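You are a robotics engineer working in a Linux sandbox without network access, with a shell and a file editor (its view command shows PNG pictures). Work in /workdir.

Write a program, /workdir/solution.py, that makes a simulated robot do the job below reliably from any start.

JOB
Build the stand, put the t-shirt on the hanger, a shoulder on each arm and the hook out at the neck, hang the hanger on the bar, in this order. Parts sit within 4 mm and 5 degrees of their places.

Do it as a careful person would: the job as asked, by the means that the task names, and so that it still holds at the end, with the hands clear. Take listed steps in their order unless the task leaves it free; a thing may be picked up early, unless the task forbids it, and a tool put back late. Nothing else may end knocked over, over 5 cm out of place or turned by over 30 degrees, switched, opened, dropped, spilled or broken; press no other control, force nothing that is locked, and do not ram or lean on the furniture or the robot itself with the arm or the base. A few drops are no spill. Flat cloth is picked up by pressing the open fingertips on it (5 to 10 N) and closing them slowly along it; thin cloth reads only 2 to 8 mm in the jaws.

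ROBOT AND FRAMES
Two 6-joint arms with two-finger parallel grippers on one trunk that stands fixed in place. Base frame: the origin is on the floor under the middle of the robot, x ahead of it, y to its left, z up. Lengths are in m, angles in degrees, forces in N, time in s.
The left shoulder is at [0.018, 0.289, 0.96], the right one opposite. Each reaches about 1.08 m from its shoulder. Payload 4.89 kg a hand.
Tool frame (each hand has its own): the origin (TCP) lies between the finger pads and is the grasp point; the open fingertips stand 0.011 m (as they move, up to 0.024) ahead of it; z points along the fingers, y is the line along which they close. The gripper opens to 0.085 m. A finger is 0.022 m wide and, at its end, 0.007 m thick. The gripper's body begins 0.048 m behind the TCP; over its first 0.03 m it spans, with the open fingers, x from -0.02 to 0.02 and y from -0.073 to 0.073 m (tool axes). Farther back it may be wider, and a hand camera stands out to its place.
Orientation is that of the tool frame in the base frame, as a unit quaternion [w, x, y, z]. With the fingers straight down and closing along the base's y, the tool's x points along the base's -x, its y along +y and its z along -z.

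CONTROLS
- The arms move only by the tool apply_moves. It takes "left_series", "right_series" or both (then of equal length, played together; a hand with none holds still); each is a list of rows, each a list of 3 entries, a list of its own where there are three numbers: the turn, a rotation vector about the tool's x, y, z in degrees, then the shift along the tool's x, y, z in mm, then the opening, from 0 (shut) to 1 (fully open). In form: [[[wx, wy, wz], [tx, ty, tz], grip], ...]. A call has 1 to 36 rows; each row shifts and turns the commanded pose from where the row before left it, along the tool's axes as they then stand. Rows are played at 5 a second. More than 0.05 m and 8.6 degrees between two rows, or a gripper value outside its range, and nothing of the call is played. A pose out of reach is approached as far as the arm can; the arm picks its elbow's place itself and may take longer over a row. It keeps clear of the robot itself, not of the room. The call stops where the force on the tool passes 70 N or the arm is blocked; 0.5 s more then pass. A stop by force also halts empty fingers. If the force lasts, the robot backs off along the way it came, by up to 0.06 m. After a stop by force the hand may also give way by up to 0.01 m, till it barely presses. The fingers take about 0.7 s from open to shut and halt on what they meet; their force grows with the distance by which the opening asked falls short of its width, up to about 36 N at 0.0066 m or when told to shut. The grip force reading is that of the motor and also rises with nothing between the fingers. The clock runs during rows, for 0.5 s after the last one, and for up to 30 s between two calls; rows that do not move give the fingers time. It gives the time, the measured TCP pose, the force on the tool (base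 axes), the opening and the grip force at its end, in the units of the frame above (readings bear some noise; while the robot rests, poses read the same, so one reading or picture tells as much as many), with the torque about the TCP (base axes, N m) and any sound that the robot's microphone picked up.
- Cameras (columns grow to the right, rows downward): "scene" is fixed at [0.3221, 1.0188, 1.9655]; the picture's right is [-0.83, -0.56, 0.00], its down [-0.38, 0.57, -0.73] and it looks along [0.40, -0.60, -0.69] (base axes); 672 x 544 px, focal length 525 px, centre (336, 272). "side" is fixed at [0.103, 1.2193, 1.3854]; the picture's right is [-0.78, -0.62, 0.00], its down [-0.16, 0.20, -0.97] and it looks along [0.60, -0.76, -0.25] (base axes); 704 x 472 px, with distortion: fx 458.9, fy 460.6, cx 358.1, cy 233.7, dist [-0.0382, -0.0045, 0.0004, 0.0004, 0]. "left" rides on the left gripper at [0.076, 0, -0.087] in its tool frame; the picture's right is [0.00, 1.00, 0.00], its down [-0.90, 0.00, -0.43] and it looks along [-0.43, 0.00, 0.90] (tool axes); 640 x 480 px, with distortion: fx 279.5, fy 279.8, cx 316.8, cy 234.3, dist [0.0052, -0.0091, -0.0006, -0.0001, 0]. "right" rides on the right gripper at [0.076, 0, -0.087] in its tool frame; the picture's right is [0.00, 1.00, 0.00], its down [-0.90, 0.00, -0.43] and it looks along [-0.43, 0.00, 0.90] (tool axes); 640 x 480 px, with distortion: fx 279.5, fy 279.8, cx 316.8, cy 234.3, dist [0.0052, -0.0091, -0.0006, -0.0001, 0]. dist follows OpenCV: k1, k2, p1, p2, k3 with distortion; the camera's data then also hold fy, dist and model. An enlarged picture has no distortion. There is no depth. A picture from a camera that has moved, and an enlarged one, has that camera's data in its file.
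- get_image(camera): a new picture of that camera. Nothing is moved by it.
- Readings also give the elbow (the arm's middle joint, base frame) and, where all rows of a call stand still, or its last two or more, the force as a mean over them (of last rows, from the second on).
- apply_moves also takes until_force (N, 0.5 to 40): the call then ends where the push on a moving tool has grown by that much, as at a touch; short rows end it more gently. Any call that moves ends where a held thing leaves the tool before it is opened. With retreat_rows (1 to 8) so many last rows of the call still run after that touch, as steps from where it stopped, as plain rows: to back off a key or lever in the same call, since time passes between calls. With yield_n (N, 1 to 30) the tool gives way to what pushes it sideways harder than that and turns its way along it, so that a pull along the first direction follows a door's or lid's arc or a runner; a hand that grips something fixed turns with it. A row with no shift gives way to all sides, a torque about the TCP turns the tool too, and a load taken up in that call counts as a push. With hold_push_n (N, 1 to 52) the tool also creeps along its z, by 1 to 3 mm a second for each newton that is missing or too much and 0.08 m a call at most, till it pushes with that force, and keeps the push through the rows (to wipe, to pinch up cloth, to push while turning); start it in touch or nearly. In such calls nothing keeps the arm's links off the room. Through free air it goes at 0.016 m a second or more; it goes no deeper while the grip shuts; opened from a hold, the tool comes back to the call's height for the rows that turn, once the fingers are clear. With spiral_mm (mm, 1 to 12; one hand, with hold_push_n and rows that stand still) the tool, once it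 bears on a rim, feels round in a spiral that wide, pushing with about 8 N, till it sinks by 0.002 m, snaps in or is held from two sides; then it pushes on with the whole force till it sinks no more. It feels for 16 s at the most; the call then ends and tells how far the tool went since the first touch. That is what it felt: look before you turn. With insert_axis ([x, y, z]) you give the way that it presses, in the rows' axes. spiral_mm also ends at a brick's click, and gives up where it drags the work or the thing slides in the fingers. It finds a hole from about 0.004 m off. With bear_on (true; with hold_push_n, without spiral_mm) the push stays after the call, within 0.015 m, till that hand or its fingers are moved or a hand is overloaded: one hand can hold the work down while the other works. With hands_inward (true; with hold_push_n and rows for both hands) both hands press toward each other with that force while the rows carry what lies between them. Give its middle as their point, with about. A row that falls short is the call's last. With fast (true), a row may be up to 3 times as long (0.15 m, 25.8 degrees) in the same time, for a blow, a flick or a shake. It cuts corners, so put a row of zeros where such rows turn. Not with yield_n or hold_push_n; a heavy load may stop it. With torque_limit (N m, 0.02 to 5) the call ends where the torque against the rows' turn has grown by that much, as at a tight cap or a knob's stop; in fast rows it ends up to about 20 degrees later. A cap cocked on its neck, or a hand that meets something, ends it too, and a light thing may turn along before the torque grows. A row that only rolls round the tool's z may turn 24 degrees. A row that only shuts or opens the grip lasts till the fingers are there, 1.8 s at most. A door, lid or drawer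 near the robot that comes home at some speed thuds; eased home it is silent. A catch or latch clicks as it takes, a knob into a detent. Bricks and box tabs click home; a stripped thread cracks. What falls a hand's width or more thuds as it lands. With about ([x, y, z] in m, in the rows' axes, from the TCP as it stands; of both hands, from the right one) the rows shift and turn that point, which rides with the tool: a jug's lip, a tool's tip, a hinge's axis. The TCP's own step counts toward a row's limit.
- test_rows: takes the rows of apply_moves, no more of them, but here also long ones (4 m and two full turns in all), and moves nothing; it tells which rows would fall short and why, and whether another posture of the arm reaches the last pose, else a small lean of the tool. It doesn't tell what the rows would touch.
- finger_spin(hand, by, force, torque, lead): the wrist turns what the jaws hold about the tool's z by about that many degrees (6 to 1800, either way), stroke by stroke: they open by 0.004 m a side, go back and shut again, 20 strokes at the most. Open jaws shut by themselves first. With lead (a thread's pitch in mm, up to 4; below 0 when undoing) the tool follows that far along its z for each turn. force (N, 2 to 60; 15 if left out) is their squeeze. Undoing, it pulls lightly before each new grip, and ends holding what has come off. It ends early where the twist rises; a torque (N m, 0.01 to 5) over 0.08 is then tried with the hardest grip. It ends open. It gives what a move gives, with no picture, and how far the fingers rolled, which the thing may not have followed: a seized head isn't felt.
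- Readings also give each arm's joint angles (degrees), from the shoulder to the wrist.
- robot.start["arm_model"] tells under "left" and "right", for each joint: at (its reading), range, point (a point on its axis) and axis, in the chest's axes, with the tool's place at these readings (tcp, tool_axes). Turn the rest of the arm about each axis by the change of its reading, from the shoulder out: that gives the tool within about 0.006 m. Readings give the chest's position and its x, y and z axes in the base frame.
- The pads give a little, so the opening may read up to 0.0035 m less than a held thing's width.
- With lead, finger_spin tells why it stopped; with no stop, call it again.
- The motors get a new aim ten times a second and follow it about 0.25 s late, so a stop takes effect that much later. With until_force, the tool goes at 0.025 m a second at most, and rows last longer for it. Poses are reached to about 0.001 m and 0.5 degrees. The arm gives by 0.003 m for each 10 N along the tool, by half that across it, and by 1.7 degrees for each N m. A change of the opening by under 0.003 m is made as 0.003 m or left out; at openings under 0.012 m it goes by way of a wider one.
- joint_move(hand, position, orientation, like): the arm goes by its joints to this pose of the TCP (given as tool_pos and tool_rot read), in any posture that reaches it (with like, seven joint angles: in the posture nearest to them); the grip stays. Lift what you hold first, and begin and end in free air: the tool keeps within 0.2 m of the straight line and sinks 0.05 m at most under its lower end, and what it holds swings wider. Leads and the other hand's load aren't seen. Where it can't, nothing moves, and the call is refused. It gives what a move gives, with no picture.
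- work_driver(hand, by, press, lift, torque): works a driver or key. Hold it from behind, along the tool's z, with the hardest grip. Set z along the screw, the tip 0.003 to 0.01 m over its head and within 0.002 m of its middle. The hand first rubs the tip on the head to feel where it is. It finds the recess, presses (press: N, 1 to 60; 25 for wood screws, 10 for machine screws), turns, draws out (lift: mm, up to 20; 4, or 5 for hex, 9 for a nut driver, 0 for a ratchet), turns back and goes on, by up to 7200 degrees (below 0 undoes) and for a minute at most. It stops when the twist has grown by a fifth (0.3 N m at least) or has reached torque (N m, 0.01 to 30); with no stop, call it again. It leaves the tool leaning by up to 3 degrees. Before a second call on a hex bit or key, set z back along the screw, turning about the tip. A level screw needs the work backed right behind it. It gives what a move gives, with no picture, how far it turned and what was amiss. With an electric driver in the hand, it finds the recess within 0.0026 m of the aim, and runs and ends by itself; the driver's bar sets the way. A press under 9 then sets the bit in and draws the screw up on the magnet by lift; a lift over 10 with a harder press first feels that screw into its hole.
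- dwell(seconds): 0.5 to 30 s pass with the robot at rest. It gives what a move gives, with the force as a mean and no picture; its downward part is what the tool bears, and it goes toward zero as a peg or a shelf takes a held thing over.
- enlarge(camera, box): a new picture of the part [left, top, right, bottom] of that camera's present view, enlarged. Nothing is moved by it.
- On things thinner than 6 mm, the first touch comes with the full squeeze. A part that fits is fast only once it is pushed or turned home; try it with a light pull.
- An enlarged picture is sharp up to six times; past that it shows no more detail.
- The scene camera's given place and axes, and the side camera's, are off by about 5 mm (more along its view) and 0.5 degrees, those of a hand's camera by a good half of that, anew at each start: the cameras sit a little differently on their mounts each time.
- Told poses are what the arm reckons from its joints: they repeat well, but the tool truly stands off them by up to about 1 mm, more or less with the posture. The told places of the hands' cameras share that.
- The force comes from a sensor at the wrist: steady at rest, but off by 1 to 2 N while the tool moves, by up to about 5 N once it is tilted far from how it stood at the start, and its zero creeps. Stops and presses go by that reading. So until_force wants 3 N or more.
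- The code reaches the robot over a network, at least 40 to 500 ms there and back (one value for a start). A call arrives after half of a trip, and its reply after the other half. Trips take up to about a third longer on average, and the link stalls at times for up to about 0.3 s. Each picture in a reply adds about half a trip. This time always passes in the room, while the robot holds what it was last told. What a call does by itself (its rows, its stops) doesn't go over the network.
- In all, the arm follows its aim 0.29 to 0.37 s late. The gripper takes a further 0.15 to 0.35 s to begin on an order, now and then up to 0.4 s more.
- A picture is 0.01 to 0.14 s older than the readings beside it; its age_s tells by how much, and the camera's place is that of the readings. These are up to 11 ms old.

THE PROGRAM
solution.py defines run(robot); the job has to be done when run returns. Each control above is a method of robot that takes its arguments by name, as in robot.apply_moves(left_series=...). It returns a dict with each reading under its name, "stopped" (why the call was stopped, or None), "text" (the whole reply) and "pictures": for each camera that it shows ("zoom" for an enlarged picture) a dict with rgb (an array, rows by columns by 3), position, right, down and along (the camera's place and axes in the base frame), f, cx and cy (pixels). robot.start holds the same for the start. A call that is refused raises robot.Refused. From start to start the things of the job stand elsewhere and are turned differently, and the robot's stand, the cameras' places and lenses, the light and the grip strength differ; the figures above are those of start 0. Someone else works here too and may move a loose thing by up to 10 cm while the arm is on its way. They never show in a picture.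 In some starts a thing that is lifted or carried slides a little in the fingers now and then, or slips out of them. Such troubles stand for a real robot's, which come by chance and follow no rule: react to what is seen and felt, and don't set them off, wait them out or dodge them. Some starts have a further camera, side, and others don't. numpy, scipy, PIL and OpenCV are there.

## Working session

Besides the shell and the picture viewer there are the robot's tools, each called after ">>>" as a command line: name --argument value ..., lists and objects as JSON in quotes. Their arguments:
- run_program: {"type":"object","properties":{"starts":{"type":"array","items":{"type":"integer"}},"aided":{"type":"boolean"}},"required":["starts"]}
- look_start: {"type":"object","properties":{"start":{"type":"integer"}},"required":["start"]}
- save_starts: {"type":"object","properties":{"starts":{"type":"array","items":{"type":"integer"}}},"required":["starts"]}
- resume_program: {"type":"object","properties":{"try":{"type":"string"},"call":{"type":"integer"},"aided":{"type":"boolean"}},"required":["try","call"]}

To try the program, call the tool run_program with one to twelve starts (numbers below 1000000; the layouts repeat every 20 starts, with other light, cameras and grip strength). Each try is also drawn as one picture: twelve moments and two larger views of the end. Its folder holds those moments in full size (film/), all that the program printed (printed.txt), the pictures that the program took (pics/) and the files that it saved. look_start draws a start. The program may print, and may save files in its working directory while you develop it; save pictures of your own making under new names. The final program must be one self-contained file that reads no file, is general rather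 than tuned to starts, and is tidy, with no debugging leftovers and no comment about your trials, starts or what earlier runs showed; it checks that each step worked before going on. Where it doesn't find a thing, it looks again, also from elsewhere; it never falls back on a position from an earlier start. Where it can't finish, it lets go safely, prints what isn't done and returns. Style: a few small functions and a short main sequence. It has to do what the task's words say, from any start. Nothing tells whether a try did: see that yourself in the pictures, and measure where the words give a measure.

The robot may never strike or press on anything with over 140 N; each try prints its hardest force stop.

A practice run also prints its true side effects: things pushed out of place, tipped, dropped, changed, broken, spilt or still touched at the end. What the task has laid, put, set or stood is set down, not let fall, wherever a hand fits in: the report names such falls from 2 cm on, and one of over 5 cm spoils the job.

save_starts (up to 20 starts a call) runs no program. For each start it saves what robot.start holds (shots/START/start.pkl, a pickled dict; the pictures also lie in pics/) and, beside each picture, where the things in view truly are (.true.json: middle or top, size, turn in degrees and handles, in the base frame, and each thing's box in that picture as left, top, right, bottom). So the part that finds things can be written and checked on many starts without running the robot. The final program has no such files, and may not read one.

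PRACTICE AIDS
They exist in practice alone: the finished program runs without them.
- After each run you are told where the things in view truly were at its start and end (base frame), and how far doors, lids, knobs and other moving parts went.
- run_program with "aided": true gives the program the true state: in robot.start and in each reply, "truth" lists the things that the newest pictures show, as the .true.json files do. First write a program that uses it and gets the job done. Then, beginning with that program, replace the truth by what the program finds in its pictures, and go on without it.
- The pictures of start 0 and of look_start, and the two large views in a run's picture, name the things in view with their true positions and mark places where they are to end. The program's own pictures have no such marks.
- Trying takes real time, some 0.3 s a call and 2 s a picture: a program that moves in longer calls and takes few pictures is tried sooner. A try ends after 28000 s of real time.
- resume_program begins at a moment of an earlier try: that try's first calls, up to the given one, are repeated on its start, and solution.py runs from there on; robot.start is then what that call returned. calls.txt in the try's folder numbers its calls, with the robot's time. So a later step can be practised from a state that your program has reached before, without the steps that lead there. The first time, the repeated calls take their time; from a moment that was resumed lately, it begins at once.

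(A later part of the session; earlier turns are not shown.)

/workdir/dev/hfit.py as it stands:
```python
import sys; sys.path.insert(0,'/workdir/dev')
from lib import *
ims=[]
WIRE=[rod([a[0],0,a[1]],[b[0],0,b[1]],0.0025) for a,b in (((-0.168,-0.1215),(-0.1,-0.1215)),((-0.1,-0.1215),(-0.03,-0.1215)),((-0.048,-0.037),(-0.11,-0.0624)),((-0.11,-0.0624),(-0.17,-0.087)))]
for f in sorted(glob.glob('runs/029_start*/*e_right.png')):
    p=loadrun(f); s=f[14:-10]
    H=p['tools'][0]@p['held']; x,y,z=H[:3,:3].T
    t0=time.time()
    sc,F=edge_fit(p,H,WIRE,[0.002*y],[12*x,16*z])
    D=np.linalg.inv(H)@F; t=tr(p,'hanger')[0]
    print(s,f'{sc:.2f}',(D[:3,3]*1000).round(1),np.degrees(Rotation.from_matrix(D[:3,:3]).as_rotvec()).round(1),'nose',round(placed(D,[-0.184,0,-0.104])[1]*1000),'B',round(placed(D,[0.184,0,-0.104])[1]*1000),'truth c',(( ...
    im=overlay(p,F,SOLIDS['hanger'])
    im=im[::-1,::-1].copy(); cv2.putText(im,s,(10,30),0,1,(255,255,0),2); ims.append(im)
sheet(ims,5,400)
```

View /tmp/m1.png

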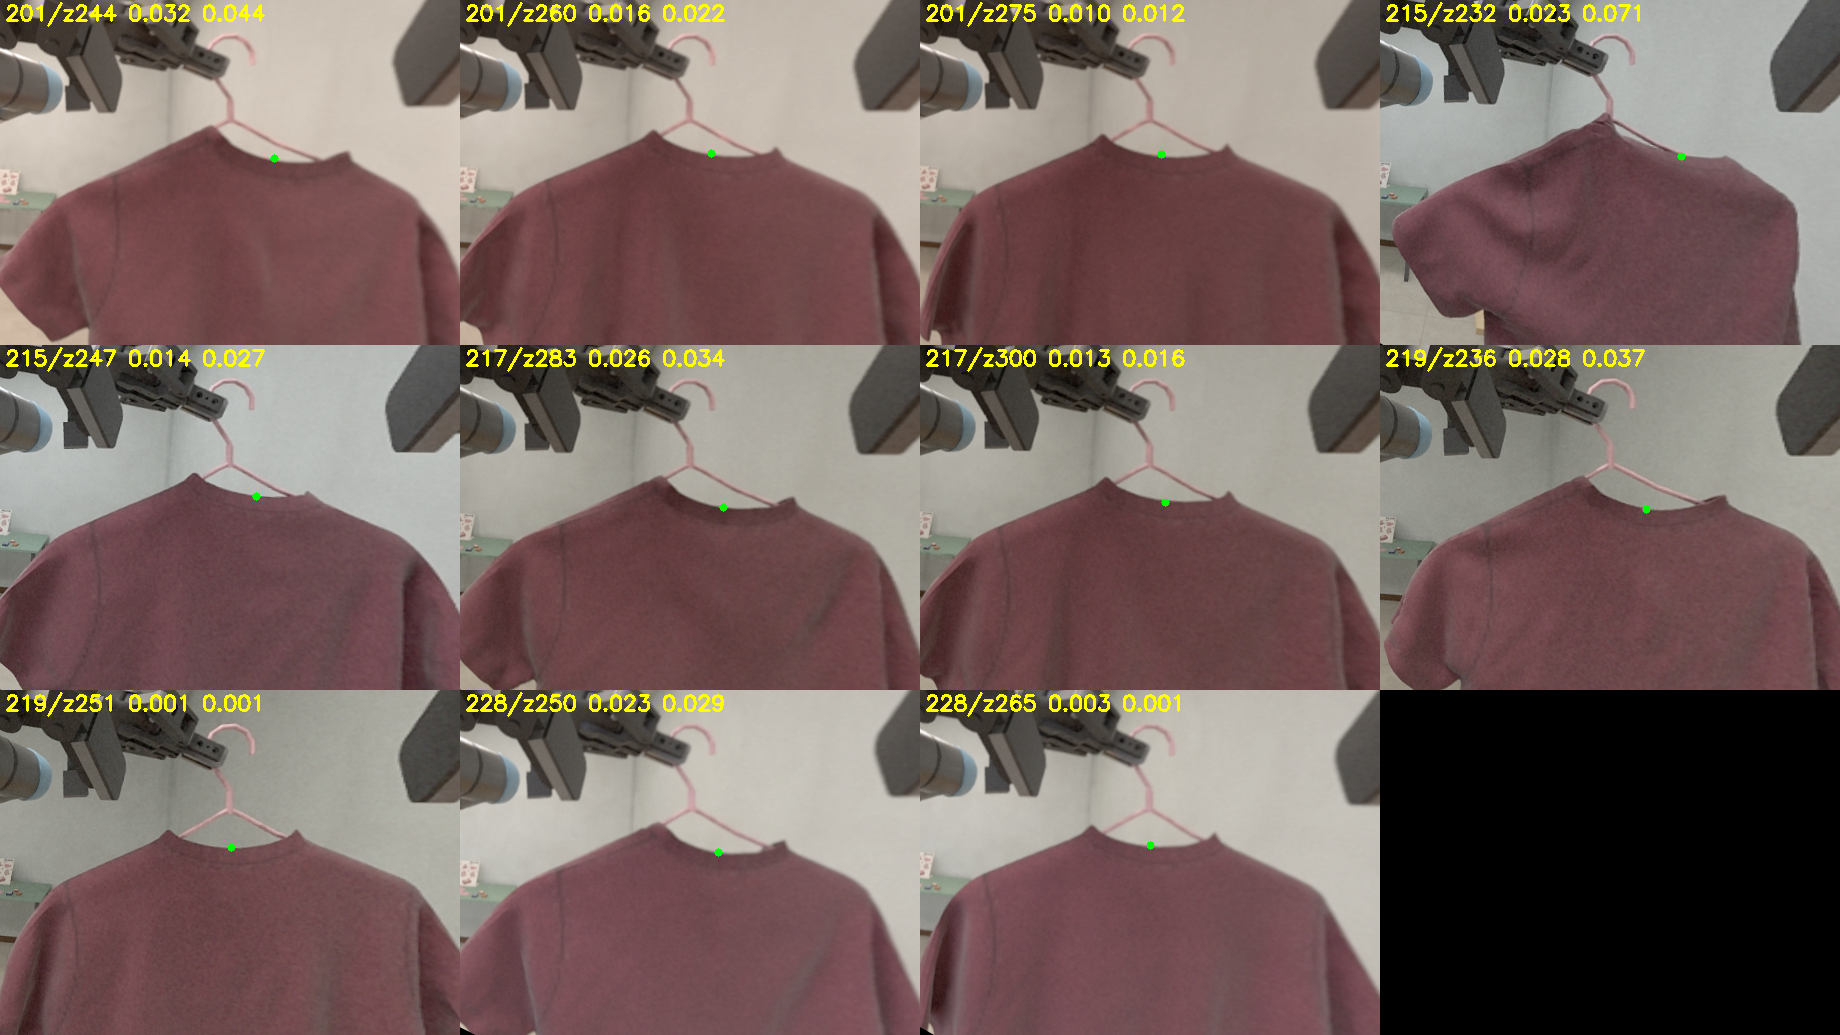

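```bash
cd /workdir && sed -i 's/^WIRE=.*/WIRE=[rod([-0.168, 0, -0.1215], [-0.1, 0, -0.1215], 0.0025), rod([-0.17, 0, -0.087], [-0.08, 0, -0.05], 0.0025)]/' dev/hfit.py && python3 dev/hfit.py; cat exp/as0.py; cat build.sh; cat src/b_kin.py
```

```text
201/e 0.79 [-0.  -0.6  0. ] [-1.3 -0.   9.8] nose -34 B 29 truth c [ 0.1 -2.9 -1.4] 89 88.7 0.1
204/e 0.82 [ 0.  -2.5  0. ] [-0.7 -0.  11.5] nose -40 B 33 truth c [-0.6 -1.4 -1.9] 88 89.1 0.08
204/re 0.74 [ 0.  -3.4 -0. ] [-5.6  0.   8.3] nose -40 B 13 truth c [-0.6 -2.5 -0.5] 83 84.5 0.08
204/rre 0.83 [ 0.  -3.5  0. ] [-5.2  0.   6.7] nose -34 B 8 truth c [-0.2 -1.4 -1.3] 83 84.8 0.07
206/e 0.84 [ 0.  -0.1 -0. ] [-0.1 -0.  10.5] nose -34 B 33 truth c [-0.4 -1.7 -1.7] 90 90.0 0.09
206/re 0.78 [0.  0.4 0. ] [-6.7  0.   8.6] nose -39 B 16 truth c [-0.5 -3.3 -1.4] 82 83.2 0.08
206/rre 0.86 [0.  0.1 0. ] [-6.   0.   7.6] nose -35 B 13 truth c [-0.8 -3.7 -0.9] 83 84.3 0.08
207/e 0.83 [ 0.  -1.8 -0. ] [-2.9  0.  12. ] nose -45 B 31 truth c [ 0.4 -0.3  0.3] 87 87.2 0.08
207/re 0.82 [-0.  -0.4  0. ] [-3.9 -0.  13.3] nose -50 B 35 truth c [ 0.8 -1.4 -0.1] 86 86.1 0.08
207/rre 0.82 [-0. -0.  0.] [-5.8 -0.   7.2] nose -34 B 13 truth c [ 0.9 -1.   0.2] 86 84.1 0.06
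209/e 0.82 [-0.  -2.6 -0. ] [-2.2 -0.   9.2] nose -36 B 23 truth c [ 0.2 -0.6 -1. ] 88 87.8 0.07
209/re 0.69 [ 0.  -2.4  0. ] [-3.2 -0.   6.8] nose -30 B 14 truth c [ 0.3 -0.8 -1. ] 87 86.7 0.08
209/rre 0.74 [-0.  -0.3  0. ] [-3.3  0.   7.3] nose -30 B 17 truth c [ 0.  -3.5 -0.1] 87 86.4 0.08
213/e 0.80 [ 0.  -3.7  0. ] [-0.1 -0.  11.2] nose -39 B 32 truth c [-1.3  1.  -1.2] 89 89.9 0.08
213/re 0.71 [-0.   0.2  0. ] [-6.8  0.   8.6] nose -39 B 15 truth c [ 0.5 -3.9 -0.9] 82 83.3 0.07
213/rre 0.74 [-0.  -3.8  0. ] [-4.1  0.   6.3] nose -32 B 9 truth c [ 0.1 -0.7 -0.9] 83 85.8 0.07
215/e 0.71 [ 0.   0.1 -0. ] [0.4 0.  0.9] nose -2 B 4 truth c [-0.8 -0.2  0.1] 90 90.5 0.07
217/e 0.75 [-0.  0. -0.] [ 1.5 -0.   2.3] nose -5 B 10 truth c [ 0.3  0.4 -0.2] 91 91.4 0.08
219/e 0.82 [ 0.  -3.3 -0. ] [ 0.2 -0.   9.4] nose -33 B 27 truth c [ 0.3  1.  -0.9] 88 90.0 0.07
228/e 0.78 [ 0.  -0.2  0. ] [0.1 0.  3.8] nose -12 B 12 truth c [ 1.1 -0.1 -0.6] 91 90.2 0.08
def run(robot):
    build_stand(Rig(robot))
#!/bin/bash
# usage: build.sh exp.py  -> solution.py = src/*.py + exp
cd /workdir; cat src/[a-y]_*.py > solution.py; echo >> solution.py; echo >> solution.py; cat "$@" >> solution.py; python3 -m py_compile solution.py


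# ---------------------------------------------------------------- the arms

SHOULDER = np.array([0.06, 0.42, 0.96])
UPPER, FORE, OFFSET, WRIST, HAND_LENGTH = 0.425, 0.392, 0.134, 0.1, 0.242
TOOL_AT_ZERO = np.array([[-1.0, 0, 0], [0, 0, -1], [0, -1, 0]])
LIMITS = np.array([[-170, 170], [-95, 112], [2, 164], [-66, 273], [-170, 170], [-175, 175]], float)
MIRROR = np.diag([1.0, -1, 1, 1])


def rot(k, degrees):
    c, s = np.cos(np.radians(degrees)), np.sin(np.radians(degrees))
    i, j = (k + 1) % 3, (k + 2) % 3
    R = np.eye(3)
    R[i, i], R[i, j], R[j, i], R[j, j] = c, -s, s, c
    return R


def links(hand, q):
    """Tool pose and the corner points of the arm for six joint angles."""
    R1 = rot(2, -q[0])
    R2 = R1 @ rot(1, q[1])
    R3 = R2 @ rot(1, q[2])
    R4 = R3 @ rot(1, -q[3])
    R = R4 @ rot(0, q[4]) @ rot(1, q[5]) @ TOOL_AT_ZERO
    out = R1[:, 1]
    elbow = SHOULDER + UPPER * R2[:, 2]
    fore = elbow + FORE * R3[:, 2]
    knee = fore - OFFSET * out
    wrist = knee + WRIST * R4[:, 0]
    T = frame(wrist + HAND_LENGTH * R[:, 2], R)
    points = np.array([SHOULDER - 0.138 * out, elbow - 0.138 * out, elbow - 0.007 * out, fore - 0.007 * out, knee, wrist])
    return (T, points) if hand == 'left' else (MIRROR @ T @ MIRROR, points * [1, -1, 1])


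def joints_for(hand, T, flip=1):
    """Joint angles that reach T with the elbow up, or None; `flip` picks the wrist's side."""
    T = T if hand == 'left' else MIRROR @ T @ MIRROR
    w = T[:3, 3] - HAND_LENGTH * T[:3, 2] - SHOULDER
    radius = np.hypot(w[0], w[1])
    if radius < OFFSET + 0.01:
        return None
    swing = np.degrees(np.arctan2(w[1], w[0]) + np.arcsin(OFFSET / radius))
    R1 = rot(2, -swing)
    w, R = R1 @ w, R1 @ T[:3, :3] @ TOOL_AT_ZERO.T
    q5 = flip * np.degrees(np.arccos(np.clip(R[1, 1], -1, 1)))
    pitch = np.arctan2(flip * R[0, 1], flip * R[2, 1])
    q6 = np.degrees(np.arctan2(flip * R[1, 0], -flip * R[1, 2]))
    x, z = w[0] - WRIST * np.cos(pitch), w[2] + WRIST * np.sin(pitch)
    c = (x * x + z * z - UPPER ** 2 - FORE ** 2) / (2 * UPPER * FORE)
    if abs(c) > 1:
        return None
    q3 = np.arccos(c)
    q2 = np.arctan2(x, z) - np.arctan2(FORE * np.sin(q3), UPPER + FORE * np.cos(q3))
    q4 = wrap(np.degrees(q2 + q3 - pitch) - 103.5) + 103.5
    return np.array([-swing, np.degrees(q2), np.degrees(q3), q4, q5, q6])


def slack(q):
    """How far, in degrees, a posture is from the joints' ends, the stretched elbow and lined-up axes."""
    if q is None:
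        return -100.0
    ahead = np.sin(np.radians([q[1], q[1] + q[2], 90 + q[1] + q[2] - q[3]])) @ [UPPER, FORE, WRIST]
    return float(min(*(q - LIMITS[:, 0]), *(LIMITS[:, 1] - q), q[2] - 12, abs(q[4]) - 15, 165 - abs(q[4]), 400 * (ahead - 0.08)))
```

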